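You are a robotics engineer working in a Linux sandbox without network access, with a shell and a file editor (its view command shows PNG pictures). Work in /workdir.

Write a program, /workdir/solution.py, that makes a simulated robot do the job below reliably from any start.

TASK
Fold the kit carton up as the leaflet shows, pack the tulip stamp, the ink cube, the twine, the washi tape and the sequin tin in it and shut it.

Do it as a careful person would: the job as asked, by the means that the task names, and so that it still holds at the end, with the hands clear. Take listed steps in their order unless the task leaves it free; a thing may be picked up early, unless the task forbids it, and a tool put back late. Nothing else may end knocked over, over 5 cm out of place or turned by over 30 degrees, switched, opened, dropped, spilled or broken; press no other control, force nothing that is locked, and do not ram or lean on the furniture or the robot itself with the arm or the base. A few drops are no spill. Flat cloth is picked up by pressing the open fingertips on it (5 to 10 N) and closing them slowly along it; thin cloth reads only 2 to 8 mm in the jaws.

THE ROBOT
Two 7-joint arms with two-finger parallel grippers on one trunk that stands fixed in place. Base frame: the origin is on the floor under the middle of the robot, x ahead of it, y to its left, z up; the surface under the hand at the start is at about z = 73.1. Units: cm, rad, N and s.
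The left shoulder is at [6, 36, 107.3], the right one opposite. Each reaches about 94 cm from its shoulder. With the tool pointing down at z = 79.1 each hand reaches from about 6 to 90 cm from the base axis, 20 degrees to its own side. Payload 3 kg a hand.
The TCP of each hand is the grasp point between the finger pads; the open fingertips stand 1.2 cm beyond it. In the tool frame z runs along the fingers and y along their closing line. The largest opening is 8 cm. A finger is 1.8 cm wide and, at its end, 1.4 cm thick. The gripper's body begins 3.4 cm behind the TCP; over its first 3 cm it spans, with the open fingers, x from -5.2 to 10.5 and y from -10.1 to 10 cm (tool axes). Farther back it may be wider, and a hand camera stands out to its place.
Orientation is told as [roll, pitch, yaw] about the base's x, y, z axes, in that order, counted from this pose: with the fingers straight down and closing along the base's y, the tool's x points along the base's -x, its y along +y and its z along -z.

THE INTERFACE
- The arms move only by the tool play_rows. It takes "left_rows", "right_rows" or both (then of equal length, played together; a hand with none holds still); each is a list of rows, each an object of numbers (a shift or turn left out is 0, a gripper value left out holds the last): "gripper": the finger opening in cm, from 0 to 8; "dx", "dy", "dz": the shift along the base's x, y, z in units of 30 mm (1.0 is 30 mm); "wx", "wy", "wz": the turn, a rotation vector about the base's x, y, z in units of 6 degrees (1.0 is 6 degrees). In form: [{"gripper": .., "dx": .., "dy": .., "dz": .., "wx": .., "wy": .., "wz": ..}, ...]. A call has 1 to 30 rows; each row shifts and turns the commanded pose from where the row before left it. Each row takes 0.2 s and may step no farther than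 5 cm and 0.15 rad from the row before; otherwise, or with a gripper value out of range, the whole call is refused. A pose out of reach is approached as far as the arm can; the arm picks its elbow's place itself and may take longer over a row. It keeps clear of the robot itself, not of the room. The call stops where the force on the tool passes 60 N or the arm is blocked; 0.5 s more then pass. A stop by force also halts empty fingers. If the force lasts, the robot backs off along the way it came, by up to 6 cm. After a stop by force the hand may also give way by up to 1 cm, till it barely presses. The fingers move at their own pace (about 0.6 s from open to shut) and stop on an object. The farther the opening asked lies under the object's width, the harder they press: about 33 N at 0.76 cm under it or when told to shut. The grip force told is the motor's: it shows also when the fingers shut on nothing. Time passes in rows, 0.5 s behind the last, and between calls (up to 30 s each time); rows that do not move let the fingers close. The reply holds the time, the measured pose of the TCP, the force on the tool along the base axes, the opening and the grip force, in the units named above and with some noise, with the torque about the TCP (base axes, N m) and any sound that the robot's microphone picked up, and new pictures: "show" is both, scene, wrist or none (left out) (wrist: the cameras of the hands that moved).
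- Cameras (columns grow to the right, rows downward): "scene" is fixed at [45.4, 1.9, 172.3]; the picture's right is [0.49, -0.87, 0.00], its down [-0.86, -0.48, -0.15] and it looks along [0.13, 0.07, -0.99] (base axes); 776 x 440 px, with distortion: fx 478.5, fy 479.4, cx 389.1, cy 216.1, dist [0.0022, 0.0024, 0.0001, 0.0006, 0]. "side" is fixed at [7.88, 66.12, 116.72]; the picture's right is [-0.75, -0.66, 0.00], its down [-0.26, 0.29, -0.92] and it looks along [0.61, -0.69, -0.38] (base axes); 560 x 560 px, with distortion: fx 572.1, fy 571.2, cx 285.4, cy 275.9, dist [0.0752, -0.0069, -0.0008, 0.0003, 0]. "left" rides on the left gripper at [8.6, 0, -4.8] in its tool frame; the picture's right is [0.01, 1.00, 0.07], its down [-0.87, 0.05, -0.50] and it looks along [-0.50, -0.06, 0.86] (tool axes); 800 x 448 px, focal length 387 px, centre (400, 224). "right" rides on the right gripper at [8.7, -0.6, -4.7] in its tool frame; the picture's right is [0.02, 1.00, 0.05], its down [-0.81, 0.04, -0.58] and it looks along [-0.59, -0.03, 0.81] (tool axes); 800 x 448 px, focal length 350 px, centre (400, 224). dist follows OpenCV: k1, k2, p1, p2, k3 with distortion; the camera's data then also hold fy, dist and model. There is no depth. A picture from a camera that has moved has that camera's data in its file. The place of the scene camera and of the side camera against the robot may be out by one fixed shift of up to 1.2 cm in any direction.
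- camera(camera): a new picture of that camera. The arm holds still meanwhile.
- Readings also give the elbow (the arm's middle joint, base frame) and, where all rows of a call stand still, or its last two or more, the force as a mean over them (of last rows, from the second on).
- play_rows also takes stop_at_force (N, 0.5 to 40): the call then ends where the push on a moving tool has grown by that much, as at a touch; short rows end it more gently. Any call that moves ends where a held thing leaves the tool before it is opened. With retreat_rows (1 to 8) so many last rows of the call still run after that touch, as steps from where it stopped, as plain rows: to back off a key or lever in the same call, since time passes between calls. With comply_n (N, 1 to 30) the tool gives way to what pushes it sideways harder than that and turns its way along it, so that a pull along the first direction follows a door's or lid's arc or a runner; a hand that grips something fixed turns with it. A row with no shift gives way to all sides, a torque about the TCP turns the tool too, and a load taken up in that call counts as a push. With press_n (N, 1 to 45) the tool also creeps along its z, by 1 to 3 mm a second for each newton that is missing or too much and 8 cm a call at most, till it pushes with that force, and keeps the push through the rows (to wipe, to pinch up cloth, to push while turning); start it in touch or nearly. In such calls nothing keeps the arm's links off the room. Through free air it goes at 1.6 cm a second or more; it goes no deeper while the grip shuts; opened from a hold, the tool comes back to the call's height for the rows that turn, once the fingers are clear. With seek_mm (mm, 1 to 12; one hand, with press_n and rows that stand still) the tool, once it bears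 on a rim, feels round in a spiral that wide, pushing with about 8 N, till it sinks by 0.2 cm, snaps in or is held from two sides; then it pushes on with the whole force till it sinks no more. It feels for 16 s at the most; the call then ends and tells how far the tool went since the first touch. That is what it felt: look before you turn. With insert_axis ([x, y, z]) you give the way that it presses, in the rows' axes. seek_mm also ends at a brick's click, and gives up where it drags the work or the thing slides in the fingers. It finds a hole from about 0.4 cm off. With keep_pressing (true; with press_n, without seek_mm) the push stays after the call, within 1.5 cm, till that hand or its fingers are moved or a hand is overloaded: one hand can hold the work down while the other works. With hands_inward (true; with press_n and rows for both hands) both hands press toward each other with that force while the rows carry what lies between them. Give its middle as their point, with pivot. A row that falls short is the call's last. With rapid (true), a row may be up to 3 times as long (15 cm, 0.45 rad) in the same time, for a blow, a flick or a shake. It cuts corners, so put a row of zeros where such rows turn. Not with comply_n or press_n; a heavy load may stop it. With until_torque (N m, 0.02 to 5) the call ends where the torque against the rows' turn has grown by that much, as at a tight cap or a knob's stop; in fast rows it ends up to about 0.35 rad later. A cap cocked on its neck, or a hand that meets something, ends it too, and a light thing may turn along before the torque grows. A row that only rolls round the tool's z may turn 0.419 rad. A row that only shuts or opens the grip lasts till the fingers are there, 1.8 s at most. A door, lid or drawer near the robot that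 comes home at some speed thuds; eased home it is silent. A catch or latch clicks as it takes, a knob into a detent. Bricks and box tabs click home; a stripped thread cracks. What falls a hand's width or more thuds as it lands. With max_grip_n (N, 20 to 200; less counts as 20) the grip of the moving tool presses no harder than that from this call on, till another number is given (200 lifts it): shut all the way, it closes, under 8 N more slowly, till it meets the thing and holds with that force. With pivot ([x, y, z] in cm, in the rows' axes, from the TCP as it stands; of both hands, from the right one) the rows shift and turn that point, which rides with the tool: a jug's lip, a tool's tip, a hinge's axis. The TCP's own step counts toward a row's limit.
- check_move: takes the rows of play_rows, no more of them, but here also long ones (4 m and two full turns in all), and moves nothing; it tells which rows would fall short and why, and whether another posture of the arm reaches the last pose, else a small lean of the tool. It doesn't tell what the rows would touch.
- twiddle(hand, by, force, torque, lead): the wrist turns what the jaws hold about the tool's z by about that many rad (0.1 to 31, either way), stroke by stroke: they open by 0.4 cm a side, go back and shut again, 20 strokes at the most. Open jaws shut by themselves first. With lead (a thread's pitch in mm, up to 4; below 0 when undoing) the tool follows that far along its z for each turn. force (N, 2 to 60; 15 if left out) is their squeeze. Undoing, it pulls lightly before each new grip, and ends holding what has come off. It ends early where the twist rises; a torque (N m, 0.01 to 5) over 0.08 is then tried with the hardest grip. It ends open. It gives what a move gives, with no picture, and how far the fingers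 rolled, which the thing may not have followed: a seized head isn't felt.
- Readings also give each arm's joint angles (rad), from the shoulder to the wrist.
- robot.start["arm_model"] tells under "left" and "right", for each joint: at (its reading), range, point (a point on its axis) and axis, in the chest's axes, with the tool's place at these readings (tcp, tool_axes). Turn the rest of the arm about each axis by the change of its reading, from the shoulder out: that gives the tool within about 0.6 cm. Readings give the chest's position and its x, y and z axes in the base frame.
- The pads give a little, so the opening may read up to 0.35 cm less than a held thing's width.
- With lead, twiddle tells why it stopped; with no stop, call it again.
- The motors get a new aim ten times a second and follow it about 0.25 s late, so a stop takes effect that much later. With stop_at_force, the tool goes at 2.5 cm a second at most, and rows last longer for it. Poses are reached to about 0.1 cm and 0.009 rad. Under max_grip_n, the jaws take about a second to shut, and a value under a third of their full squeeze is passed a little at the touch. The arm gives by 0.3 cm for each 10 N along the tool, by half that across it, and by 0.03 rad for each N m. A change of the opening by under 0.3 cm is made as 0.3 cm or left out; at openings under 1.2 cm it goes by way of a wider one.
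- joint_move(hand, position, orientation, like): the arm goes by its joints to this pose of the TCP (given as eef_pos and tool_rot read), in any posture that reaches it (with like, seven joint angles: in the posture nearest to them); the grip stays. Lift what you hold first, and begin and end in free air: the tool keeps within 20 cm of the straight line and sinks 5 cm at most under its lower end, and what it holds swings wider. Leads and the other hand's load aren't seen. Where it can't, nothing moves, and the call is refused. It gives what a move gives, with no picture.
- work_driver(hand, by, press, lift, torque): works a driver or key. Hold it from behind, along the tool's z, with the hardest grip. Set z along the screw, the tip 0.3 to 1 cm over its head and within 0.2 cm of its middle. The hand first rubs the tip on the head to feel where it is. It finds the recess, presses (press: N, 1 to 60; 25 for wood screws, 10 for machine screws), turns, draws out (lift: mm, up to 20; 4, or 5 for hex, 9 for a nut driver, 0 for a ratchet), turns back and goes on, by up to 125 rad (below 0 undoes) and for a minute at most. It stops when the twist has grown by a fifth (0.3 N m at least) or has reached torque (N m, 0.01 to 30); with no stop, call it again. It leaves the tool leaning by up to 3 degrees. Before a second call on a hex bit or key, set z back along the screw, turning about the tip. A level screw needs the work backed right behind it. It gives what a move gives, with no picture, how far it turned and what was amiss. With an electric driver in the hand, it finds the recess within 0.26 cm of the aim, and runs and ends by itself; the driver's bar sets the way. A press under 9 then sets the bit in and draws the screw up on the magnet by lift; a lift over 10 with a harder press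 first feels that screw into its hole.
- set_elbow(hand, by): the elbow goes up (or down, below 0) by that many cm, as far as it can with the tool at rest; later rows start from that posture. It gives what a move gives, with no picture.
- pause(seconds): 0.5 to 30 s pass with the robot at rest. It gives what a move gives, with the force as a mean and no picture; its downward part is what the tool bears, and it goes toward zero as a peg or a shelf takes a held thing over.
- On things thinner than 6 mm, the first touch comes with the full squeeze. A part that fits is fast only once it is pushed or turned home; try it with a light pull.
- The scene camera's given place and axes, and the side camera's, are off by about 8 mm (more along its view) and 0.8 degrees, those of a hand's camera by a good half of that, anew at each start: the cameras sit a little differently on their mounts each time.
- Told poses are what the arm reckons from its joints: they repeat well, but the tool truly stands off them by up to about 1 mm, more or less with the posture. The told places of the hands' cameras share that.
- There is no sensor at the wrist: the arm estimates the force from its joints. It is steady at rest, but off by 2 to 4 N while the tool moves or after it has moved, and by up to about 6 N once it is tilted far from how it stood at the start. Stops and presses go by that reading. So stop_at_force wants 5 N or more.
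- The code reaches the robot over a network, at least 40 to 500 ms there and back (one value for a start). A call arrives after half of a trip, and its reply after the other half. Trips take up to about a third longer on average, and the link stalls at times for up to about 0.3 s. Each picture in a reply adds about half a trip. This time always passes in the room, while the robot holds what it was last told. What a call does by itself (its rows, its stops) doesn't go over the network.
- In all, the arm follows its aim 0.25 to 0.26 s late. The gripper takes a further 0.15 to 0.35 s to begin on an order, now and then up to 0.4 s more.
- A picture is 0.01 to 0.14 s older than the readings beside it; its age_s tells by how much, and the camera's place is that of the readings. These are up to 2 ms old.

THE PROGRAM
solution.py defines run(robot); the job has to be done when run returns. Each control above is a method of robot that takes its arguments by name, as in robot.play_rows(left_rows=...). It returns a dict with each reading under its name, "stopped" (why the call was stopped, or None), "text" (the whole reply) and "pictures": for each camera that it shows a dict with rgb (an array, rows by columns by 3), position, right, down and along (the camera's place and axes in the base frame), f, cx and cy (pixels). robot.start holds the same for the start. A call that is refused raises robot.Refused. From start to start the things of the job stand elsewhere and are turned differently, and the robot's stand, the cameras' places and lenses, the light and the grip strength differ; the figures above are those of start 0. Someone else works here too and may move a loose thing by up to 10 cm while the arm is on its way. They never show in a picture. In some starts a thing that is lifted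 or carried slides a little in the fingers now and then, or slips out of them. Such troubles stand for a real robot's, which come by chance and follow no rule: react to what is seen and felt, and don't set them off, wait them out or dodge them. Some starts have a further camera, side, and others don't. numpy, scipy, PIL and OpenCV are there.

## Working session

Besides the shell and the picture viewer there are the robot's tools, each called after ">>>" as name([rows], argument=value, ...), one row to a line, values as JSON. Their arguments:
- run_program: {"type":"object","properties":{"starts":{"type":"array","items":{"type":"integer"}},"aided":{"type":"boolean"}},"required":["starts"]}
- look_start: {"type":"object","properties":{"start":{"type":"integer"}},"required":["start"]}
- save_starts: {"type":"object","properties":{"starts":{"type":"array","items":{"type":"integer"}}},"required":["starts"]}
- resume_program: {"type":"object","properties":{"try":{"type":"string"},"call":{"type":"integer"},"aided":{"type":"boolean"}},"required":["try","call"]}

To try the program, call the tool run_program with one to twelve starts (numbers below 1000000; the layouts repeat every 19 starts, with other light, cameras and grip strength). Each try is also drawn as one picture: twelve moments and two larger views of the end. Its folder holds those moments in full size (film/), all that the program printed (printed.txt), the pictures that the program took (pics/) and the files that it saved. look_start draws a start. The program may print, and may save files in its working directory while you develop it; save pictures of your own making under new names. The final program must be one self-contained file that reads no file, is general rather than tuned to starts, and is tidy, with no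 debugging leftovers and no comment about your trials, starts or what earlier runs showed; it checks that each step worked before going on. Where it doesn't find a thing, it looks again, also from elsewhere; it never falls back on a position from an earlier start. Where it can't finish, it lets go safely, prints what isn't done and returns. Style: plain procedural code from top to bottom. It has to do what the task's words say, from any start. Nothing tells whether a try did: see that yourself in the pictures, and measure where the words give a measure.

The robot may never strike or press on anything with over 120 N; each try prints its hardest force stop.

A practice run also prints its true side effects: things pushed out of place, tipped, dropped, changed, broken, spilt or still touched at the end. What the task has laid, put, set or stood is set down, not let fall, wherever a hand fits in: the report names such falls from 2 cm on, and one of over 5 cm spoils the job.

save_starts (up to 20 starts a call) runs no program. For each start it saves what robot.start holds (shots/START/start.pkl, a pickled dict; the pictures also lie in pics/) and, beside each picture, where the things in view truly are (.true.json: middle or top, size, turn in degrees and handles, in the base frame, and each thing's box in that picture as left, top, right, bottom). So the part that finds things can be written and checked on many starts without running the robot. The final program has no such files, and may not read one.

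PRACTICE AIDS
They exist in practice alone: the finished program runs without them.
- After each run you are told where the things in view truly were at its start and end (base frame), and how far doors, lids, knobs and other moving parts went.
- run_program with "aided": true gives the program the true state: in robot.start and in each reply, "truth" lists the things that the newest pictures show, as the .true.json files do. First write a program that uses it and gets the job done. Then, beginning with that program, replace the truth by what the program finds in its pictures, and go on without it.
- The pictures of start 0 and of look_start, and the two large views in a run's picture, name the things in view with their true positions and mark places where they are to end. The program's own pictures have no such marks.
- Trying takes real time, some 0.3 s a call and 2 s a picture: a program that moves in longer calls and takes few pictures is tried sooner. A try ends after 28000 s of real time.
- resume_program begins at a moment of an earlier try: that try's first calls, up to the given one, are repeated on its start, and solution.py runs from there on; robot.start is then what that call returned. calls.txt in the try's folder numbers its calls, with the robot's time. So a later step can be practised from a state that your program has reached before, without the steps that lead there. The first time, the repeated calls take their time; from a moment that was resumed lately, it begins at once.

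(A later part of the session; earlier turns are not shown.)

>>> run_program(starts=[304,305,306,307,308,309,310,311,312,313], aided=false)

```text
start 304: the program ran to its end; ended at 1791 s after 686 calls; force stops 0; side effects: none; picture: runs/080_start304/film.png
truly, at the start (base frame, cm): kit carton middle [57.8, 1.0, 73.3], turned -15.0 degrees; tulip stamp middle [80.3, -19.2, 74.1], turned 31.0 degrees; kit carton inside top [57.8, 1.2, 73.4], turned -15.0 degrees; ink cube middle [83.8, 30.2, 74.0], turned -174.0 degrees; twine middle [68.0, 35.1, 74.4], turned -81.0 degrees; washi tape middle [76.5, 0.9, 74.1], turned 75.0 degrees; sequin tin middle [74.4, 20.3, 74.3], turned -117.0 degrees; kit carton right front ear middle [65.3, -12.6, 73.3], turned to 0.0 degrees (shut 90.0, open 0.0); model window wall middle [72.2, -33.1, 79.4], turned -4.0 degrees; kit carton wall top middle [54.2, -12.6, 73.3], turned to 0.0 degrees (shut 90.0, open 0.0); kit carton front wall middle [54.9, -9.8, 73.3], turned to 0.0 degrees (shut 90.0, open 0.0); kit carton inner wall middle [53.5, -15.4, 73.3], turned to 0.0 degrees (shut 90.0, open 0.0); kit carton right side middle [68.1, -1.7, 73.3], turned to 0.0 degrees (shut 90.0, open 0.0); model tulip middle [61.7, -37.7, 76.7], turned -94.0 degrees; model clock wall middle [75.2, -38.6, 79.4], turned -4.0 degrees; wall rack middle [69.7, -35.3, 74.4], turned -94.0 degrees
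truly, at the end (base frame, cm): kit carton middle [53.3, -5.0, 73.3], turned 4.0 degrees; tulip stamp middle [49.0, -5.1, 74.4], turned 5.0 degrees; kit carton inside top [53.3, -4.8, 73.4], turned 4.0 degrees; ink cube middle [53.5, -4.2, 74.3], turned -176.0 degrees; twine middle [57.8, -4.4, 74.5], turned -166.0 degrees; washi tape middle [53.7, -9.7, 74.4], turned 4.0 degrees; sequin tin middle [52.8, 0.5, 74.3], turned 173.0 degrees; model desk top middle [51.7, -52.8, 73.6], turned -105.0 degrees; model drawer unit middle [60.8, -46.5, 76.0], turned -67.0 degrees; model book chest middle [53.0, -67.8, 74.7], turned -92.0 degrees; model tulip middle [61.7, -37.7, 76.7], turned -94.0 degrees
truly, parts that move: kit carton right front ear turns from 90 (shut) to 0 (open) degrees: 0 at the start, -27.9 to 150.3 on the way, 89.6 at the end; kit carton wall top turns from 90 (shut) to 0 (open) degrees: 0 at the start, 0 to 97.2 on the way, 89.5 at the end; kit carton front wall turns from 90 (shut) to 0 (open) degrees: 0 at the start, 0 to 91.1 on the way, 89.4 at the end; kit carton inner wall turns from 90 (shut) to 0 (open) degrees: 0 at the start, 0 to 107.6 on the way, 89.7 at the end; kit carton right side turns from 90 (shut) to 0 (open) degrees: 0 at the start, 0 to 146.8 on the way, 89.7 at the end; kit carton left lid wing turns from 90 (shut) to 0 (open) degrees: 0 at the start, 0 to 161.6 on the way, 96.2 at the end; kit carton left back ear turns from 90 (shut) to 0 (open) degrees: 0 at the start, -57.7 to 154.9 on the way, 89.5 at the end; kit carton back wall turns from 90 (shut) to 0 (open) degrees: -0 at the start, -1.1 to 90.5 on the way, 87.5 at the end
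pack: the ink cube was not gripped
The carton is folded, packed and shut.

start 305: the program ran to its end; ended at 1871 s after 710 calls; force stops 0; side effects: none; picture: runs/080_start305/film.png
truly, at the start (base frame, cm): kit carton middle [62.2, -19.7, 72.1], turned 13.0 degrees; tulip stamp middle [77.9, 14.4, 73.0], turned 2.0 degrees; kit carton inside top [62.1, -19.6, 72.3], turned 13.0 degrees; ink cube middle [81.3, 9.1, 73.0], turned -80.0 degrees; twine middle [84.5, -4.1, 73.0], turned 84.0 degrees; washi tape middle [70.6, 22.1, 73.0], turned -152.0 degrees; sequin tin middle [81.3, -21.0, 72.9], turned 105.0 degrees; kit carton lid flap middle [55.2, 11.7, 72.1], turned to 0.0 degrees (shut 90.0, open 0.0); kit carton left side middle [51.7, -22.1, 72.1], turned to -0.0 degrees (shut 90.0, open 0.0); kit carton left front ear middle [54.2, -33.0, 72.1], turned to -0.0 degrees (shut 90.0, open 0.0); kit carton front wall middle [64.6, -30.7, 72.1], turned to -0.0 degrees (shut 90.0, open 0.0); kit carton wall top middle [65.2, -33.5, 72.1], turned to -0.0 degrees (shut 90.0, open 0.0); kit carton inner wall middle [65.8, -36.3, 72.1], turned to -0.0 degrees (shut 90.0, open 0.0); kit carton right lid wing middle [66.8, 4.1, 72.1], turned to 0.0 degrees (shut 90.0, open 0.0); kit carton lid middle [57.4, 1.7, 72.1], turned to 0.0 degrees (shut 90.0, open 0.0); kit carton left back ear middle [49.3, -11.1, 72.1], turned to 0.0 degrees (shut 90.0, open 0.0)
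truly, at the end (base frame, cm): kit carton middle [57.4, -8.2, 72.1], turned 0.0 degrees; tulip stamp middle [53.1, -8.1, 73.3], turned 0.0 degrees; kit carton inside top [57.4, -8.0, 72.3], turned 0.0 degrees; ink cube middle [57.7, -8.0, 73.3], turned -91.0 degrees; twine middle [62.2, -7.9, 73.3], turned -125.0 degrees; washi tape middle [57.6, -13.0, 73.3], turned 178.0 degrees; sequin tin middle [57.4, -2.9, 73.2], turned -176.0 degrees; model desk top middle [56.9, -60.1, 72.5], turned -89.0 degrees; model tulip middle [65.8, -52.2, 75.6], turned -64.0 degrees; model drawer unit middle [67.2, -59.4, 75.2], turned -92.0 degrees; model book chest middle [55.0, -76.5, 73.5], turned -95.0 degrees; model window wall middle [72.6, -43.1, 78.2], turned 26.0 degrees
truly, parts that move: kit carton lid flap turns from 90 (shut) to 0 (open) degrees: 0 at the start, 0 to 100.6 on the way, 87 at the end; kit carton left side turns from 90 (shut) to 0 (open) degrees: -0 at the start, -0 to 154.7 on the way, 89.2 at the end; kit carton left front ear turns from 90 (shut) to 0 (open) degrees: -0 at the start, -58.5 to 154.4 on the way, 89.6 at the end; kit carton front wall turns from 90 (shut) to 0 (open) degrees: -0 at the start, -0 to 90.7 on the way, 89.4 at the end; kit carton wall top turns from 90 (shut) to 0 (open) degrees: -0 at the start, -0 to 89.2 on the way, 89.2 at the end; kit carton inner wall turns from 90 (shut) to 0 (open) degrees: -0 at the start, -0 to 110.3 on the way, 90 at the end; kit carton right lid wing turns from 90 (shut) to 0 (open) degrees: 0 at the start, 0 to 159.5 on the way, 93.4 at the end; kit carton lid turns from 90 (shut) to 0 (open) degrees: 0 at the start, -2.6 to 92.7 on the way, 92.7 at the end
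The carton is folded, packed and shut.

start 306: the program ran to its end; ended at 1734 s after 674 calls; force stops 0; side effects: none; picture: runs/080_start306/film.png
truly, at the start (base frame, cm): kit carton middle [51.3, -2.3, 73.1], turned -19.0 degrees; tulip stamp middle [73.6, 17.0, 74.1], turned -160.0 degrees; kit carton inside top [51.4, -2.1, 73.3], turned -19.0 degrees; ink cube middle [67.3, -32.7, 73.9], turned 95.0 degrees; twine middle [71.8, 8.2, 73.9], turned -176.0 degrees; washi tape middle [74.2, -10.6, 73.8], turned 41.0 degrees; sequin tin middle [83.4, 19.0, 73.8], turned -121.0 degrees; kit carton lid flap middle [62.0, 28.0, 73.1], turned to 0.0 degrees (shut 90.0, open 0.0); model window wall middle [64.5, -45.6, 79.1], turned 9.0 degrees; kit carton right front ear middle [57.7, -16.5, 73.1], turned to 0.0 degrees (shut 90.0, open 0.0); kit carton lid middle [58.6, 18.4, 73.1], turned to 0.0 degrees (shut 90.0, open 0.0); kit carton left lid wing middle [49.6, 21.9, 73.1], turned to 0.0 degrees (shut 90.0, open 0.0); kit carton inner wall middle [45.7, -18.3, 73.1], turned to -0.0 degrees (shut 90.0, open 0.0); kit carton wall top middle [46.6, -15.6, 73.1], turned to -0.0 degrees (shut 90.0, open 0.0); kit carton right lid wing middle [67.9, 15.5, 73.1], turned to -0.0 degrees (shut 90.0, open 0.0); kit carton front wall middle [47.6, -12.9, 73.1], turned to -0.0 degrees (shut 90.0, open 0.0)
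truly, at the end (base frame, cm): kit carton middle [52.0, -8.3, 73.1], turned 0.0 degrees; tulip stamp middle [47.6, -7.8, 74.3], turned -90.0 degrees; kit carton inside top [52.0, -8.1, 73.3], turned 0.0 degrees; ink cube middle [52.3, -7.9, 74.2], turned 180.0 degrees; twine middle [56.6, -8.0, 74.2], turned -162.0 degrees; washi tape middle [51.9, -12.3, 74.1], turned 145.0 degrees; sequin tin middle [52.0, -3.2, 74.1], turned -166.0 degrees; model tulip middle [55.5, -52.2, 76.5], turned -81.0 degrees; model desk top middle [42.3, -67.1, 73.5], turned -81.0 degrees; model drawer unit middle [56.9, -63.3, 76.2], turned -49.0 degrees; model window wall middle [64.5, -45.6, 79.1], turned 9.0 degrees; model clock wall middle [68.6, -50.2, 79.1], turned 9.0 degrees; wall rack middle [62.6, -48.2, 74.2], turned -81.0 degrees; model book chest middle [47.0, -79.3, 74.6], turned -94.0 degrees; dispenser rod middle [71.1, 55.3, 75.1], turned -36.0 degrees; model drawer unit middle [69.5, -61.3, 76.2], turned -80.0 degrees
truly, parts that move: kit carton lid flap turns from 90 (shut) to 0 (open) degrees: 0 at the start, 0 to 99.8 on the way, 88 at the end; kit carton right front ear turns from 90 (shut) to 0 (open) degrees: 0 at the start, -61.7 to 149.7 on the way, 89.6 at the end; kit carton lid turns from 90 (shut) to 0 (open) degrees: 0 at the start, -3 to 91.5 on the way, 91.5 at the end; kit carton left lid wing turns from 90 (shut) to 0 (open) degrees: 0 at the start, 0 to 162.8 on the way, 95.6 at the end; kit carton inner wall turns from 90 (shut) to 0 (open) degrees: -0 at the start, -0 to 131.3 on the way, 91.3 at the end; kit carton wall top turns from 90 (shut) to 0 (open) degrees: -0 at the start, -0 to 89.3 on the way, 87.9 at the end; kit carton right lid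 wing turns from 90 (shut) to 0 (open) degrees: -0 at the start, -0 to 162 on the way, 95.1 at the end; kit carton front wall turns from 90 (shut) to 0 (open) degrees: -0 at the start, -0 to 91 on the way, 89.4 at the end
The carton is folded, packed and shut.

start 307: the program ran to its end; ended at 1871 s after 652 calls; force stops 0; side effects: none; picture: runs/080_start307/film.png
truly, at the start (base frame, cm): kit carton middle [52.2, 5.3, 72.6], turned 34.0 degrees; tulip stamp middle [75.9, -4.9, 73.4], turned -139.0 degrees; kit carton inside top [52.1, 5.5, 72.7], turned 34.0 degrees; ink cube middle [72.2, -26.0, 73.4], turned -66.0 degrees; twine middle [65.0, -19.2, 73.4], turned -146.0 degrees; washi tape middle [75.8, 11.5, 73.4], turned 99.0 degrees; sequin tin middle [77.9, 19.6, 73.3], turned 152.0 degrees; model window wall middle [63.6, -42.4, 78.6], turned -10.0 degrees; kit carton inner wall middle [61.6, -8.8, 72.6], turned to 0.0 degrees (shut 90.0, open 0.0); kit carton wall top middle [60.0, -6.4, 72.6], turned to 0.0 degrees (shut 90.0, open 0.0); kit carton front wall middle [58.4, -4.0, 72.6], turned to 0.0 degrees (shut 90.0, open 0.0); kit carton left front ear middle [49.5, -10.0, 72.6], turned to 0.0 degrees (shut 90.0, open 0.0); model clock wall middle [66.0, -48.1, 78.6], turned -10.0 degrees; wall rack middle [60.9, -44.3, 73.7], turned -100.0 degrees; kit carton right front ear middle [67.4, 1.9, 72.6], turned to 0.0 degrees (shut 90.0, open 0.0); model tulip middle [52.9, -45.7, 75.9], turned -100.0 degrees
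truly, at the end (base frame, cm): kit carton middle [53.5, -8.3, 72.6], turned 0.0 degrees; tulip stamp middle [49.0, -8.2, 73.7], turned 180.0 degrees; kit carton inside top [53.5, -8.1, 72.7], turned 0.0 degrees; ink cube middle [53.6, -8.2, 73.7], turned -91.0 degrees; twine middle [57.9, -8.0, 73.7], turned -176.0 degrees; washi tape middle [53.3, -13.0, 73.7], turned 39.0 degrees; sequin tin middle [53.5, -3.0, 73.6], turned 77.0 degrees; model tulip middle [52.9, -45.7, 75.9], turned -100.0 degrees; model desk top middle [50.6, -61.2, 72.9], turned -34.0 degrees; model drawer unit middle [59.6, -58.9, 75.6], turned -96.0 degrees; model window wall middle [63.6, -42.4, 78.6], turned -10.0 degrees; model clock wall middle [66.0, -48.1, 78.6], turned -10.0 degrees; wall rack middle [60.9, -44.3, 73.7], turned -100.0 degrees; model book chest middle [51.9, -80.4, 74.1], turned -58.0 degrees
truly, parts that move: kit carton inner wall turns from 90 (shut) to 0 (open) degrees: 0 at the start, 0 to 121.5 on the way, 91.6 at the end; kit carton wall top turns from 90 (shut) to 0 (open) degrees: 0 at the start, 0 to 91.6 on the way, 87.6 at the end; kit carton front wall turns from 90 (shut) to 0 (open) degrees: 0 at the start, -0.1 to 90.6 on the way, 89.4 at the end; kit carton left front ear turns from 90 (shut) to 0 (open) degrees: 0 at the start, -60.9 to 156 on the way, 89.6 at the end; kit carton right front ear turns from 90 (shut) to 0 (open) degrees: 0 at the start, -61.3 to 152.7 on the way, 89.6 at the end; kit carton lid flap turns from 90 (shut) to 0 (open) degrees: -0 at the start, -0 to 103.7 on the way, 87.3 at the end; kit carton right lid wing turns from 90 (shut) to 0 (open) degrees: 0 at the start, 0 to 161.4 on the way, 96.2 at the end; kit carton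 lid turns from 90 (shut) to 0 (open) degrees: 0.1 at the start, -3 to 92.3 on the way, 92.3 at the end
lay_out: the ink cube was not gripped
The carton is folded, packed and shut.

start 308: the program ran to its end; ended at 1594 s after 630 calls; force stops 0; side effects: none; picture: runs/080_start308/film.png
truly, at the start (base frame, cm): kit carton middle [53.5, -10.4, 72.2], turned -5.0 degrees; tulip stamp middle [76.8, -11.5, 73.0], turned 150.0 degrees; kit carton inside top [53.5, -10.3, 72.3], turned -5.0 degrees; ink cube middle [73.0, -0.6, 73.0], turned 44.0 degrees; twine middle [77.5, 3.8, 73.1], turned -100.0 degrees; washi tape middle [75.9, 19.1, 73.0], turned -51.0 degrees; sequin tin middle [71.8, -19.1, 72.9], turned -71.0 degrees; kit carton inner wall middle [51.9, -27.3, 72.2], turned to -0.0 degrees (shut 90.0, open 0.0); kit carton wall top middle [52.2, -24.5, 72.2], turned to -0.0 degrees (shut 90.0, open 0.0); model window wall middle [56.4, -45.0, 78.4], turned 44.0 degrees; kit carton front wall middle [52.4, -21.6, 72.2], turned to -0.0 degrees (shut 90.0, open 0.0); kit carton right front ear middle [63.1, -22.6, 72.2], turned to -0.0 degrees (shut 90.0, open 0.0); kit carton left lid wing middle [45.8, 12.6, 72.2], turned to 0.0 degrees (shut 90.0, open 0.0); kit carton lid middle [55.5, 11.4, 72.2], turned to 0.0 degrees (shut 90.0, open 0.0); model clock wall middle [62.6, -46.5, 78.4], turned 44.0 degrees; kit carton left front ear middle [41.8, -20.7, 72.2], turned to -0.0 degrees (shut 90.0, open 0.0)
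truly, at the end (base frame, cm): kit carton middle [52.0, -8.0, 72.2], turned 0.0 degrees; tulip stamp middle [47.3, -7.8, 73.3], turned 171.0 degrees; kit carton inside top [52.0, -7.8, 72.3], turned 0.0 degrees; ink cube middle [51.9, -7.6, 73.3], turned -1.0 degrees; twine middle [56.4, -7.8, 73.4], turned -115.0 degrees; washi tape middle [51.7, -13.0, 73.3], turned -126.0 degrees; sequin tin middle [52.0, -2.5, 73.2], turned -10.0 degrees; model tulip middle [52.8, -56.1, 75.7], turned -46.0 degrees; model window wall middle [56.4, -45.0, 78.4], turned 44.0 degrees; model clock wall middle [62.6, -46.5, 78.4], turned 44.0 degrees; wall rack middle [56.4, -48.5, 73.4], turned -46.0 degrees; model desk top middle [50.9, -67.7, 72.5], turned -47.0 degrees; model drawer unit middle [65.2, -56.2, 75.1], turned -33.0 degrees; model book chest middle [47.0, -79.3, 73.6], turned -99.0 degrees
truly, parts that move: kit carton inner wall turns from 90 (shut) to 0 (open) degrees: -0 at the start, -0 to 123 on the way, 91.5 at the end; kit carton wall top turns from 90 (shut) to 0 (open) degrees: -0 at the start, -0 to 89.1 on the way, 87.7 at the end; kit carton front wall turns from 90 (shut) to 0 (open) degrees: -0 at the start, -0 to 91.3 on the way, 89.4 at the end; kit carton right front ear turns from 90 (shut) to 0 (open) degrees: -0 at the start, -58.4 to 152.2 on the way, 89.6 at the end; kit carton left lid wing turns from 90 (shut) to 0 (open) degrees: 0 at the start, 0 to 161.9 on the way, 95.7 at the end; kit carton lid turns from 90 (shut) to 0 (open) degrees: 0 at the start, -2.4 to 92.2 on the way, 92.2 at the end; kit carton left front ear turns from 90 (shut) to 0 (open) degrees: -0 at the start, -59.2 to 153.4 on the way, 89.6 at the end; kit carton right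 side turns from 90 (shut) to 0 (open) degrees: -0 at the start, -0 to 154.7 on the way, 89.2 at the end
The carton is folded, packed and shut.

start 309: the program ran to its end; ended at 1729 s after 672 calls; force stops 0; side effects: none; picture: runs/080_start309/film.png
truly, at the start (base frame, cm): kit carton middle [53.2, 5.5, 72.4], turned -42.0 degrees; tulip stamp middle [75.3, 21.4, 73.6], turned -104.0 degrees; kit carton inside top [53.3, 5.6, 72.6], turned -42.0 degrees; ink cube middle [71.6, -13.4, 73.3], turned 124.0 degrees; twine middle [69.3, -24.9, 73.3], turned -5.0 degrees; washi tape middle [73.8, -4.4, 73.3], turned -161.0 degrees; sequin tin middle [77.0, 7.1, 73.2], turned 88.0 degrees; model window wall middle [54.9, -43.2, 78.7], turned -9.0 degrees; kit carton left back ear middle [52.7, 20.9, 72.4], turned to 0.0 degrees (shut 90.0, open 0.0); kit carton back wall middle [60.7, 13.8, 72.4], turned to -0.0 degrees (shut 90.0, open 0.0); kit carton left side middle [45.2, 12.7, 72.4], turned to -0.0 degrees (shut 90.0, open 0.0); kit carton left lid wing middle [60.9, 28.5, 72.4], turned to 0.0 degrees (shut 90.0, open 0.0); model clock wall middle [57.5, -49.2, 78.7], turned -9.0 degrees; kit carton lid middle [67.9, 21.8, 72.4], turned to 0.0 degrees (shut 90.0, open 0.0); kit carton right front ear middle [53.6, -10.0, 72.4], turned to 0.0 degrees (shut 90.0, open 0.0); kit carton right back ear middle [68.6, 6.6, 72.4], turned to 0.0 degrees (shut 90.0, open 0.0)
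truly, at the end (base frame, cm): kit carton middle [52.2, -8.3, 72.4], turned 0.0 degrees; tulip stamp middle [47.9, -8.0, 73.6], turned 180.0 degrees; kit carton inside top [52.2, -8.1, 72.6], turned 0.0 degrees; ink cube middle [52.5, -7.8, 73.6], turned 88.0 degrees; twine middle [56.8, -7.8, 73.6], turned -20.0 degrees; washi tape middle [52.2, -12.9, 73.6], turned -87.0 degrees; sequin tin middle [52.3, -3.1, 73.5], turned 28.0 degrees; model tulip middle [43.8, -47.0, 76.0], turned -99.0 degrees; model window wall middle [54.9, -43.2, 78.7], turned -9.0 degrees; model clock wall middle [57.5, -49.2, 78.7], turned -9.0 degrees; model drawer unit middle [48.8, -56.4, 75.1], turned -83.0 degrees; model desk top middle [37.7, -56.7, 72.8], turned -119.0 degrees; wall rack middle [52.1, -45.3, 73.6], turned -99.0 degrees; model drawer unit middle [57.4, -56.4, 75.1], turned -81.0 degrees; model book chest middle [34.1, -75.0, 73.9], turned -80.0 degrees; model floor middle [51.6, -73.7, 73.2], turned -87.0 degrees
truly, parts that move: kit carton left back ear turns from 90 (shut) to 0 (open) degrees: 0 at the start, -62.7 to 153.1 on the way, 89.4 at the end; kit carton back wall turns from 90 (shut) to 0 (open) degrees: -0 at the start, -2.2 to 90.5 on the way, 87.4 at the end; kit carton left side turns from 90 (shut) to 0 (open) degrees: -0 at the start, -0 to 155.9 on the way, 89.2 at the end; kit carton left lid wing turns from 90 (shut) to 0 (open) degrees: 0 at the start, 0 to 161.8 on the way, 94 at the end; kit carton lid turns from 90 (shut) to 0 (open) degrees: 0 at the start, -2.3 to 92 on the way, 92 at the end; kit carton right front ear turns from 90 (shut) to 0 (open) degrees: 0 at the start, -59.5 to 149.3 on the way, 89.6 at the end; kit carton right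 back ear turns from 90 (shut) to 0 (open) degrees: 0 at the start, -60.6 to 152.6 on the way, 89.4 at the end; kit carton right side turns from 90 (shut) to 0 (open) degrees: 0 at the start, 0 to 155.3 on the way, 89.2 at the end
The carton is folded, packed and shut.

start 310: the program ran to its end; ended at 1828 s after 713 calls; force stops 0; side effects: none; picture: runs/080_start310/film.png
truly, at the start (base frame, cm): kit carton middle [47.5, -15.3, 73.5], turned 38.0 degrees; tulip stamp middle [65.5, 16.3, 74.3], turned -113.0 degrees; kit carton inside top [47.4, -15.2, 73.6], turned 38.0 degrees; ink cube middle [63.5, 4.2, 74.3], turned 173.0 degrees; twine middle [70.9, -6.5, 74.3], turned -26.0 degrees; washi tape middle [70.4, -19.1, 74.2], turned -13.0 degrees; sequin tin middle [74.4, 27.9, 74.2], turned -40.0 degrees; kit carton right lid wing middle [41.5, 8.2, 73.5], turned to 0.0 degrees (shut 90.0, open 0.0); kit carton right back ear middle [49.1, 0.0, 73.5], turned to 0.0 degrees (shut 90.0, open 0.0); model window wall middle [50.3, -41.0, 79.6], turned 12.0 degrees; model clock wall middle [54.7, -45.5, 79.6], turned 12.0 degrees; kit carton wall top middle [56.2, -26.5, 73.5], turned to -0.0 degrees (shut 90.0, open 0.0); kit carton front wall middle [54.4, -24.2, 73.5], turned to -0.0 degrees (shut 90.0, open 0.0); kit carton inner wall middle [58.0, -28.7, 73.5], turned to -0.0 degrees (shut 90.0, open 0.0); kit carton left front ear middle [46.0, -30.8, 73.5], turned to -0.0 degrees (shut 90.0, open 0.0); kit carton right side middle [56.0, -8.8, 73.5], turned to -0.0 degrees (shut 90.0, open 0.0)
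truly, at the end (base frame, cm): kit carton middle [52.1, -8.3, 73.5], turned 0.0 degrees; tulip stamp middle [47.7, -8.0, 74.6], turned 180.0 degrees; kit carton inside top [52.1, -8.1, 73.6], turned 0.0 degrees; ink cube middle [52.3, -8.2, 74.6], turned -180.0 degrees; twine middle [56.7, -8.0, 74.6], turned -26.0 degrees; washi tape middle [52.1, -12.8, 74.5], turned 46.0 degrees; sequin tin middle [52.0, -3.3, 74.5], turned -129.0 degrees; model tulip middle [41.4, -48.4, 76.9], turned -78.0 degrees; model window wall middle [50.3, -41.0, 79.6], turned 12.0 degrees; model clock wall middle [54.7, -45.5, 79.6], turned 12.0 degrees; model drawer unit middle [50.8, -54.2, 76.1], turned -104.0 degrees; wall rack middle [48.4, -43.9, 74.6], turned -78.0 degrees; model desk top middle [34.7, -61.8, 73.8], turned -146.0 degrees; model drawer unit middle [60.5, -56.2, 76.1], turned -133.0 degrees; model floor middle [47.7, -73.1, 74.2], turned -107.0 degrees; model book chest middle [33.4, -75.8, 75.0], turned -108.0 degrees
truly, parts that move: kit carton right lid wing turns from 90 (shut) to 0 (open) degrees: 0 at the start, 0 to 160.7 on the way, 95.6 at the end; kit carton right back ear turns from 90 (shut) to 0 (open) degrees: 0 at the start, -41.2 to 151.5 on the way, 89.4 at the end; kit carton wall top turns from 90 (shut) to 0 (open) degrees: -0 at the start, -0 to 98.3 on the way, 90 at the end; kit carton front wall turns from 90 (shut) to 0 (open) degrees: -0 at the start, -0 to 90.6 on the way, 89.4 at the end; kit carton inner wall turns from 90 (shut) to 0 (open) degrees: -0 at the start, -0 to 103.9 on the way, 89.2 at the end; kit carton left front ear turns from 90 (shut) to 0 (open) degrees: -0 at the start, -31.7 to 151.1 on the way, 89.6 at the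 end; kit carton right side turns from 90 (shut) to 0 (open) degrees: -0 at the start, -0 to 150 on the way, 89.4 at the end; kit carton right front ear turns from 90 (shut) to 0 (open) degrees: -0 at the start, -41.3 to 150 on the way, 89.6 at the end
lay_out: the tulip stamp was not gripped
The carton is folded, packed and shut.

start 311: the program ran to its end; ended at 1949 s after 684 calls; force stops 0; side effects: none; picture: runs/080_start311/film.png
truly, at the start (base frame, cm): kit carton middle [50.5, -9.0, 73.9], turned 36.0 degrees; tulip stamp middle [75.2, -22.4, 74.7], turned 22.0 degrees; kit carton inside top [50.4, -8.9, 74.0], turned 36.0 degrees; ink cube middle [71.9, -10.4, 74.7], turned -88.0 degrees; twine middle [75.8, 14.9, 74.7], turned -43.0 degrees; washi tape middle [67.8, 15.1, 74.7], turned 109.0 degrees; sequin tin middle [71.1, -4.8, 74.6], turned -96.0 degrees; model tulip middle [57.0, -47.7, 77.3], turned -92.0 degrees; model window wall middle [67.4, -42.8, 80.0], turned -2.0 degrees; kit carton left front ear middle [48.4, -24.4, 73.9], turned to -0.0 degrees (shut 90.0, open 0.0); kit carton inner wall middle [60.4, -22.8, 73.9], turned to -0.0 degrees (shut 90.0, open 0.0); kit carton wall top middle [58.8, -20.5, 73.9], turned to -0.0 degrees (shut 90.0, open 0.0); kit carton front wall middle [57.1, -18.1, 73.9], turned to -0.0 degrees (shut 90.0, open 0.0); model clock wall middle [70.6, -48.2, 80.0], turned -2.0 degrees; wall rack middle [64.9, -45.1, 75.0], turned -92.0 degrees; kit carton right lid wing middle [45.5, 14.7, 73.9], turned to 0.0 degrees (shut 90.0, open 0.0)
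truly, at the end (base frame, cm): kit carton middle [52.2, -8.1, 73.9], turned 0.0 degrees; tulip stamp middle [47.7, -8.0, 75.0], turned 0.0 degrees; kit carton inside top [52.2, -7.9, 74.0], turned 0.0 degrees; ink cube middle [52.1, -8.0, 75.0], turned -89.0 degrees; twine middle [56.5, -8.0, 75.0], turned -28.0 degrees; washi tape middle [51.9, -12.7, 75.0], turned 11.0 degrees; sequin tin middle [51.8, -3.3, 74.9], turned -141.0 degrees; model tulip middle [57.0, -47.7, 77.3], turned -92.0 degrees; model desk top middle [47.1, -64.7, 74.2], turned -67.0 degrees; model drawer unit middle [61.8, -55.2, 76.6], turned -30.0 degrees; model window wall middle [67.4, -42.8, 80.0], turned -2.0 degrees; model book chest middle [52.0, -74.1, 75.2], turned -121.0 degrees; model clock wall middle [70.6, -48.2, 80.0], turned -2.0 degrees; wall rack middle [64.9, -45.1, 75.0], turned -92.0 degrees; model drawer unit middle [72.4, -55.6, 76.6], turned -49.0 degrees
truly, parts that move: kit carton left front ear turns from 90 (shut) to 0 (open) degrees: -0 at the start, -62.3 to 155.1 on the way, 89.6 at the end; kit carton inner wall turns from 90 (shut) to 0 (open) degrees: -0 at the start, -0 to 105.7 on the way, 89.6 at the end; kit carton wall top turns from 90 (shut) to 0 (open) degrees: -0 at the start, -0 to 97.4 on the way, 89.6 at the end; kit carton front wall turns from 90 (shut) to 0 (open) degrees: -0 at the start, -0 to 90.6 on the way, 89.4 at the end; kit carton right lid wing turns from 90 (shut) to 0 (open) degrees: 0 at the start, 0 to 162 on the way, 95.2 at the end; kit carton left side turns from 90 (shut) to 0 (open) degrees: 0 at the start, 0 to 156.3 on the way, 89.6 at the end; kit carton lid turns from 90 (shut) to 0 (open) degrees: 0 at the start,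 -2.9 to 92.3 on the way, 92.3 at the end; kit carton back wall turns from 90 (shut) to 0 (open) degrees: -0 at the start, -1.8 to 90.5 on the way, 87.4 at the end
The carton is folded, packed and shut.

start 312: the program ran to its end; ended at 1751 s after 648 calls; force stops 0; side effects: none; picture: runs/080_start312/film.png
truly, at the start (base frame, cm): kit carton middle [55.6, -7.4, 74.1], turned -3.0 degrees; tulip stamp middle [64.7, 24.8, 75.2], turned 92.0 degrees; kit carton inside top [55.6, -7.2, 74.2], turned -3.0 degrees; ink cube middle [75.5, -5.6, 74.9], turned -165.0 degrees; twine middle [78.5, -13.1, 74.9], turned 49.0 degrees; washi tape middle [78.9, 8.7, 74.8], turned -41.0 degrees; sequin tin middle [86.8, -26.8, 74.9], turned -170.0 degrees; kit carton lid flap middle [57.2, 24.8, 74.1], turned to -0.0 degrees (shut 90.0, open 0.0); kit carton lid middle [56.7, 14.5, 74.1], turned to -0.0 degrees (shut 90.0, open 0.0); kit carton left lid wing middle [47.0, 15.3, 74.1], turned to 0.0 degrees (shut 90.0, open 0.0); kit carton right lid wing middle [66.3, 14.4, 74.1], turned to 0.0 degrees (shut 90.0, open 0.0); kit carton back wall middle [56.1, 3.8, 74.1], turned to 0.0 degrees (shut 90.0, open 0.0); kit carton left back ear middle [45.4, 4.3, 74.1], turned to 0.0 degrees (shut 90.0, open 0.0); model window wall middle [71.7, -41.4, 80.1], turned 26.0 degrees; kit carton right back ear middle [66.8, 3.3, 74.1], turned to 0.0 degrees (shut 90.0, open 0.0); kit carton inner wall middle [54.7, -24.3, 74.1], turned to 0.0 degrees (shut 90.0, open 0.0)
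truly, at the end (base frame, cm): kit carton middle [54.2, -8.2, 74.1], turned -1.0 degrees; tulip stamp middle [49.9, -8.0, 75.2], turned 179.0 degrees; kit carton inside top [54.2, -8.0, 74.2], turned -1.0 degrees; ink cube middle [54.6, -8.0, 75.2], turned 180.0 degrees; twine middle [59.0, -8.1, 75.2], turned 33.0 degrees; washi tape middle [54.1, -13.1, 75.1], turned -133.0 degrees; sequin tin middle [54.4, -3.0, 75.2], turned -87.0 degrees; model desk top middle [53.1, -63.0, 74.4], turned -107.0 degrees; model tulip middle [65.0, -50.4, 77.4], turned -64.0 degrees; model drawer unit middle [65.6, -59.6, 76.8], turned -102.0 degrees; model book chest middle [54.5, -75.0, 75.7], turned -127.0 degrees; model window wall middle [71.7, -41.4, 80.1], turned 26.0 degrees; wall rack middle [70.6, -44.5, 75.2], turned -64.0 degrees
truly, parts that move: kit carton lid flap turns from 90 (shut) to 0 (open) degrees: -0 at the start, -0 to 104.8 on the way, 87.9 at the end; kit carton lid turns from 90 (shut) to 0 (open) degrees: -0 at the start, -2.6 to 91.7 on the way, 91.7 at the end; kit carton left lid wing turns from 90 (shut) to 0 (open) degrees: 0 at the start, 0 to 164 on the way, 97.6 at the end; kit carton right lid wing turns from 90 (shut) to 0 (open) degrees: 0 at the start, 0 to 162.1 on the way, 96.4 at the end; kit carton back wall turns from 90 (shut) to 0 (open) degrees: 0 at the start, -1.8 to 90.5 on the way, 87.4 at the end; kit carton left back ear turns from 90 (shut) to 0 (open) degrees: 0 at the start, -29.8 to 153.2 on the way, 89.4 at the end; kit carton right back ear turns from 90 (shut) to 0 (open) degrees: 0 at the start, -38.6 to 151.5 on the way, 89.4 at the end; kit carton inner wall turns from 90 (shut) to 0 (open) degrees: 0 at the start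, 0 to 109.1 on the way, 89.7 at the end
The carton is folded, packed and shut.

start 313: the program ran to its end; ended at 2068 s after 759 calls; force stops 0; side effects: none; picture: runs/080_start313/film.png
truly, at the start (base frame, cm): kit carton middle [60.9, -11.0, 72.8], turned 0.0 degrees; tulip stamp middle [89.4, 19.6, 73.7], turned 104.0 degrees; kit carton inside top [60.9, -10.9, 73.0], turned 0.0 degrees; ink cube middle [84.4, -5.1, 73.6], turned 10.0 degrees; twine middle [70.4, 25.3, 73.6], turned 79.0 degrees; washi tape middle [84.1, -31.5, 73.6], turned -56.0 degrees; sequin tin middle [79.7, 4.7, 73.6], turned 43.0 degrees; kit carton lid flap middle [61.2, 21.1, 72.8], turned to 0.0 degrees (shut 90.0, open 0.0); kit carton left front ear middle [50.1, -22.2, 72.8], turned to -0.0 degrees (shut 90.0, open 0.0); kit carton lid middle [61.1, 10.9, 72.8], turned to 0.0 degrees (shut 90.0, open 0.0); kit carton left lid wing middle [51.4, 11.3, 72.8], turned to 0.0 degrees (shut 90.0, open 0.0); kit carton right lid wing middle [70.8, 11.2, 72.8], turned to 0.0 degrees (shut 90.0, open 0.0); kit carton left side middle [50.2, -10.9, 72.8], turned to -0.0 degrees (shut 90.0, open 0.0); kit carton front wall middle [60.8, -22.3, 72.8], turned to -0.0 degrees (shut 90.0, open 0.0); kit carton wall top middle [60.8, -25.1, 72.8], turned to -0.0 degrees (shut 90.0, open 0.0); model tulip middle [49.9, -45.3, 76.3], turned -102.0 degrees
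truly, at the end (base frame, cm): kit carton middle [58.9, -8.4, 72.8], turned 0.0 degrees; tulip stamp middle [54.4, -8.5, 74.0], turned -180.0 degrees; kit carton inside top [58.9, -8.2, 73.0], turned 0.0 degrees; ink cube middle [59.2, -8.4, 73.9], turned 0.0 degrees; twine middle [63.5, -8.6, 73.9], turned 145.0 degrees; washi tape middle [58.9, -13.0, 73.9], turned 34.0 degrees; sequin tin middle [58.9, -3.4, 73.9], turned 58.0 degrees; model tulip middle [49.9, -45.3, 76.3], turned -102.0 degrees; model desk top middle [50.6, -56.4, 73.2], turned -97.0 degrees; model window wall middle [61.0, -42.1, 79.1], turned -12.0 degrees; model drawer unit middle [57.9, -55.1, 75.5], turned -91.0 degrees; model clock wall middle [63.3, -48.1, 79.1], turned -12.0 degrees; model book chest middle [48.4, -68.9, 74.3], turned -99.0 degrees; wall rack middle [58.1, -44.0, 74.0], turned -102.0 degrees; model drawer unit middle [64.9, -58.3, 75.5], turned -49.0 degrees
truly, parts that move: kit carton lid flap turns from 90 (shut) to 0 (open) degrees: 0 at the start, 0 to 100.8 on the way, 87.7 at the end; kit carton left front ear turns from 90 (shut) to 0 (open) degrees: -0 at the start, -47 to 150.9 on the way, 89.6 at the end; kit carton lid turns from 90 (shut) to 0 (open) degrees: 0 at the start, -2.8 to 91.9 on the way, 91.9 at the end; kit carton left lid wing turns from 90 (shut) to 0 (open) degrees: 0 at the start, 0 to 162 on the way, 96.1 at the end; kit carton right lid wing turns from 90 (shut) to 0 (open) degrees: 0 at the start, 0 to 160.2 on the way, 95 at the end; kit carton left side turns from 90 (shut) to 0 (open) degrees: -0 at the start, -0 to 151.4 on the way, 89.2 at the end; kit carton front wall turns from 90 (shut) to 0 (open) degrees: -0 at the start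, -0.1 to 91.1 on the way, 89.4 at the end; kit carton wall top turns from 90 (shut) to 0 (open) degrees: -0 at the start, -0 to 90.1 on the way, 87.7 at the end
lay_out: the tulip stamp was not seen clearly
The carton is folded, packed and shut.
```

View /workdir/runs/080_start304/film.png

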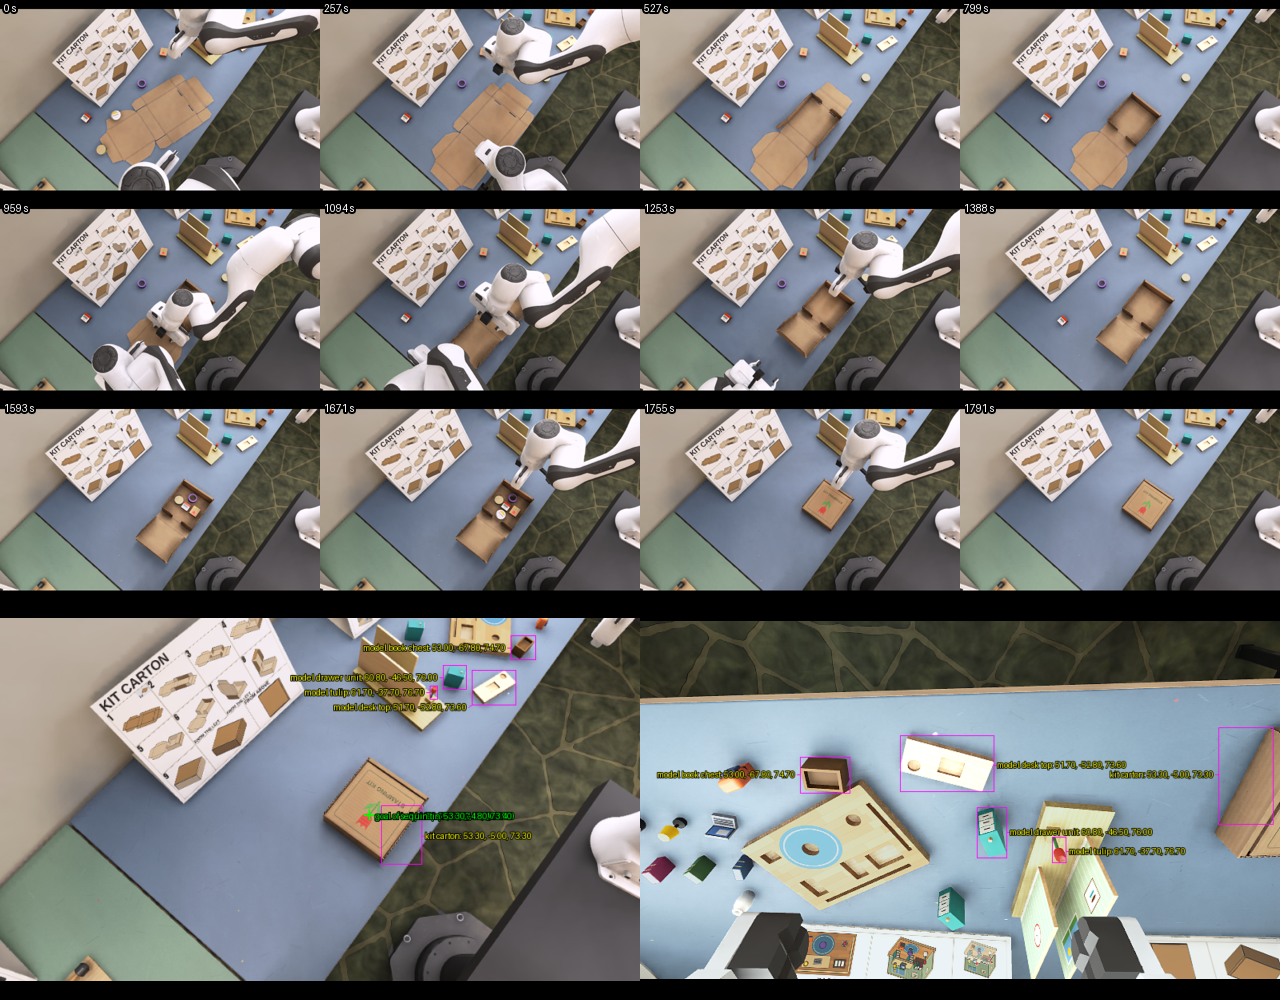

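```bash
cd /workdir && ls runs/080_start304 runs/080_start304/film && ls runs/080_start304/pics | head -5 && ls runs/080_start304/pics | wc -l && head -c 1500 runs/080_start304/calls.txt; cat mont.py; for r in runs/080_*; do echo $r; cat $r/printed.txt; done
```

```text
runs/080_start304:
calls.txt
film
film.png
pics
printed.txt
solution.py

runs/080_start304/film:
00_0s.png
01_257s.png
02_527s.png
03_799s.png
04_959s.png
05_1094s.png
06_1253s.png
07_1388s.png
08_1593s.png
09_1671s.png
10_1755s.png
11_1791s.png
000_left.json
000_left.png
000_right.json
000_right.png
000_scene.json
366
1 3.0 s play_rows
2 7.6 s play_rows
3 7.7 s camera
4 13.1 s play_rows
5 13.2 s camera
6 16.3 s play_rows
7 16.4 s camera
8 21.0 s play_rows
9 21.1 s camera
10 26.0 s play_rows
11 26.1 s camera
12 28.2 s play_rows
13 32.8 s play_rows
14 37.4 s play_rows
15 37.5 s camera
16 40.5 s play_rows
17 40.6 s camera
18 45.3 s play_rows
19 45.4 s camera
20 50.2 s play_rows
21 50.4 s camera
22 52.4 s play_rows
23 57.0 s play_rows
24 62.7 s play_rows
25 62.8 s camera
26 67.5 s play_rows
27 72.0 s play_rows
28 72.1 s camera
29 76.8 s play_rows
30 76.9 s camera
31 108.5 s play_rows
32 108.5 s camera
33 108.7 s camera
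34 111.0 s play_rows
35 114.5 s play_rows
36 116.9 s play_rows
37 117.3 s camera
38 117.5 s camera
39 119.9 s play_rows
40 125.1 s play_rows
41 125.2 s camera
42 125.4 s camera
43 132.4 s play_rows
44 132.5 s camera
45 135.6 s play_rows
46 139.2 s play_rows
47 142.2 s play_rows
48 145.2 s play_rows
49 148.0 s play_rows
50 154.4 s play_rows
51 157.6 s play_rows
52 160.0 s play_rows
53 161.4 s play_rows
54 162.4 s play_rows
55 166.0 s play_rows
56 168.0 s play_rows
57 169.8 s play_rows
58 172.2 s play_rows
59 179.0 s play_rows
60 179.1 s camera
61 179.3 s camera
62 186.5 s play_rows
63 186.6 s camera
64 191.4 s play_rows
65 194.4 s play_rows
66 197.6 s play_rows
67 200.3 s play_rows
68 205.1 s play_rows
69 208.3 s play_rows
70 210.9 s play_rows
71 212.3 s play_rows
72 213.3 s play_rows
73 217.1 s play_rows
74 219.2 s play_rows
75 221.2 s play_rows
76 223.6 s play_rows
77 228.6 s pimport sys,cv2,numpy as np
def mont(files,out,cols=3,w=640):
    ims=[]
    for f in files:
        im=cv2.imread(f) if isinstance(f,str) else f
        if im is None: continue
        s=w/im.shape[1]; im=cv2.resize(im,None,fx=s,fy=s,interpolation=cv2.INTER_AREA if s<1 else cv2.INTER_CUBIC)
        if isinstance(f,str): cv2.putText(im,f[-28:],(4,14),0,0.45,(0,255,255),1)
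        ims.append(im)
    h=max(i.shape[0] for i in ims); w=max(i.shape[1] for i in ims)
    rows=(len(ims)+cols-1)//cols
    M=np.zeros((rows*h,cols*w,3),np.uint8)
    for k,i in enumerate(ims): M[k//cols*h:k//cols*h+i.shape[0],k%cols*w:k%cols*w+i.shape[1]]=i
    cv2.imwrite(out,M)
if __name__=='__main__':
    mont(sys.argv[4:],sys.argv[1],int(sys.argv[2]),int(sys.argv[3]))
runs/080_start304
pack: the ink cube was not gripped
The carton is folded, packed and shut.
runs/080_start305
The carton is folded, packed and shut.
runs/080_start306
The carton is folded, packed and shut.
runs/080_start307
lay_out: the ink cube was not gripped
The carton is folded, packed and shut.
runs/080_start308
The carton is folded, packed and shut.
runs/080_start309
The carton is folded, packed and shut.
runs/080_start310
lay_out: the tulip stamp was not gripped
The carton is folded, packed and shut.
runs/080_start311
The carton is folded, packed and shut.
runs/080_start312
The carton is folded, packed and shut.
runs/080_start313
lay_out: the tulip stamp was not seen clearly
The carton is folded, packed and shut.
```

```bash
cd /workdir && python3 mont.py v/end080.png 3 600 $(for r in runs/080_*; do ls $r/pics/*_right.png | tail -1; done); ls runs/080_start313/pics/*.png | xargs -n1 basename | head -110 | tr '\n' ' '
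```

```text
000_left.png 000_right.png 000_scene.png 000_side.png 004_scene.png 007_left.png 009_left.png 012_left.png 015_left.png 020_right.png 023_right.png 025_right.png 028_right.png 034_left.png 038_right.png 040_scene.png 043_left.png 044_scene.png 049_left.png 050_scene.png 054_left.png 055_scene.png 058_left.png 077_left.png 078_scene.png 080_left.png 100_left.png 101_scene.png 104_left.png 112_left.png 115_right.png 118_scene.png 122_left.png 129_left.png 132_right.png 134_scene.png 138_left.png 145_left.png 148_right.png 150_scene.png 154_left.png 160_left.png 164_right.png 166_scene.png 170_left.png 176_left.png 180_right.png 182_scene.png 184_left.png 185_scene.png 188_left.png 206_left.png 207_scene.png 209_right.png 225_left.png 226_scene.png 229_left.png 230_scene.png 235_left.png 236_scene.png 242_left.png 243_scene.png 244_left.png 245_scene.png 250_right.png 251_scene.png 256_right.png 257_scene.png 267_right.png 268_scene.png 272_right.png 273_scene.png 283_right.png 284_scene.png 291_right.png 292_scene.png 299_right.png 300_scene.png 308_right.png 309_scene.png 316_left.png 317_scene.png 320_right.png 321_scene.png 324_right.png 325_scene.png 331_right.png 332_scene.png 340_right.png 341_scene.png 347_left.png 348_scene.png 351_right.png 352_scene.png 355_left.png 356_scene.png 362_left.png 363_scene.png 371_left.png 372_scene.png 378_left.png 379_scene.png 382_right.png 383_scene.png 387_right.png 388_scene.png 396_right.png 397_scene.png 405_right.png 406_scene.png xargs: basename: terminated by signal 13
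```

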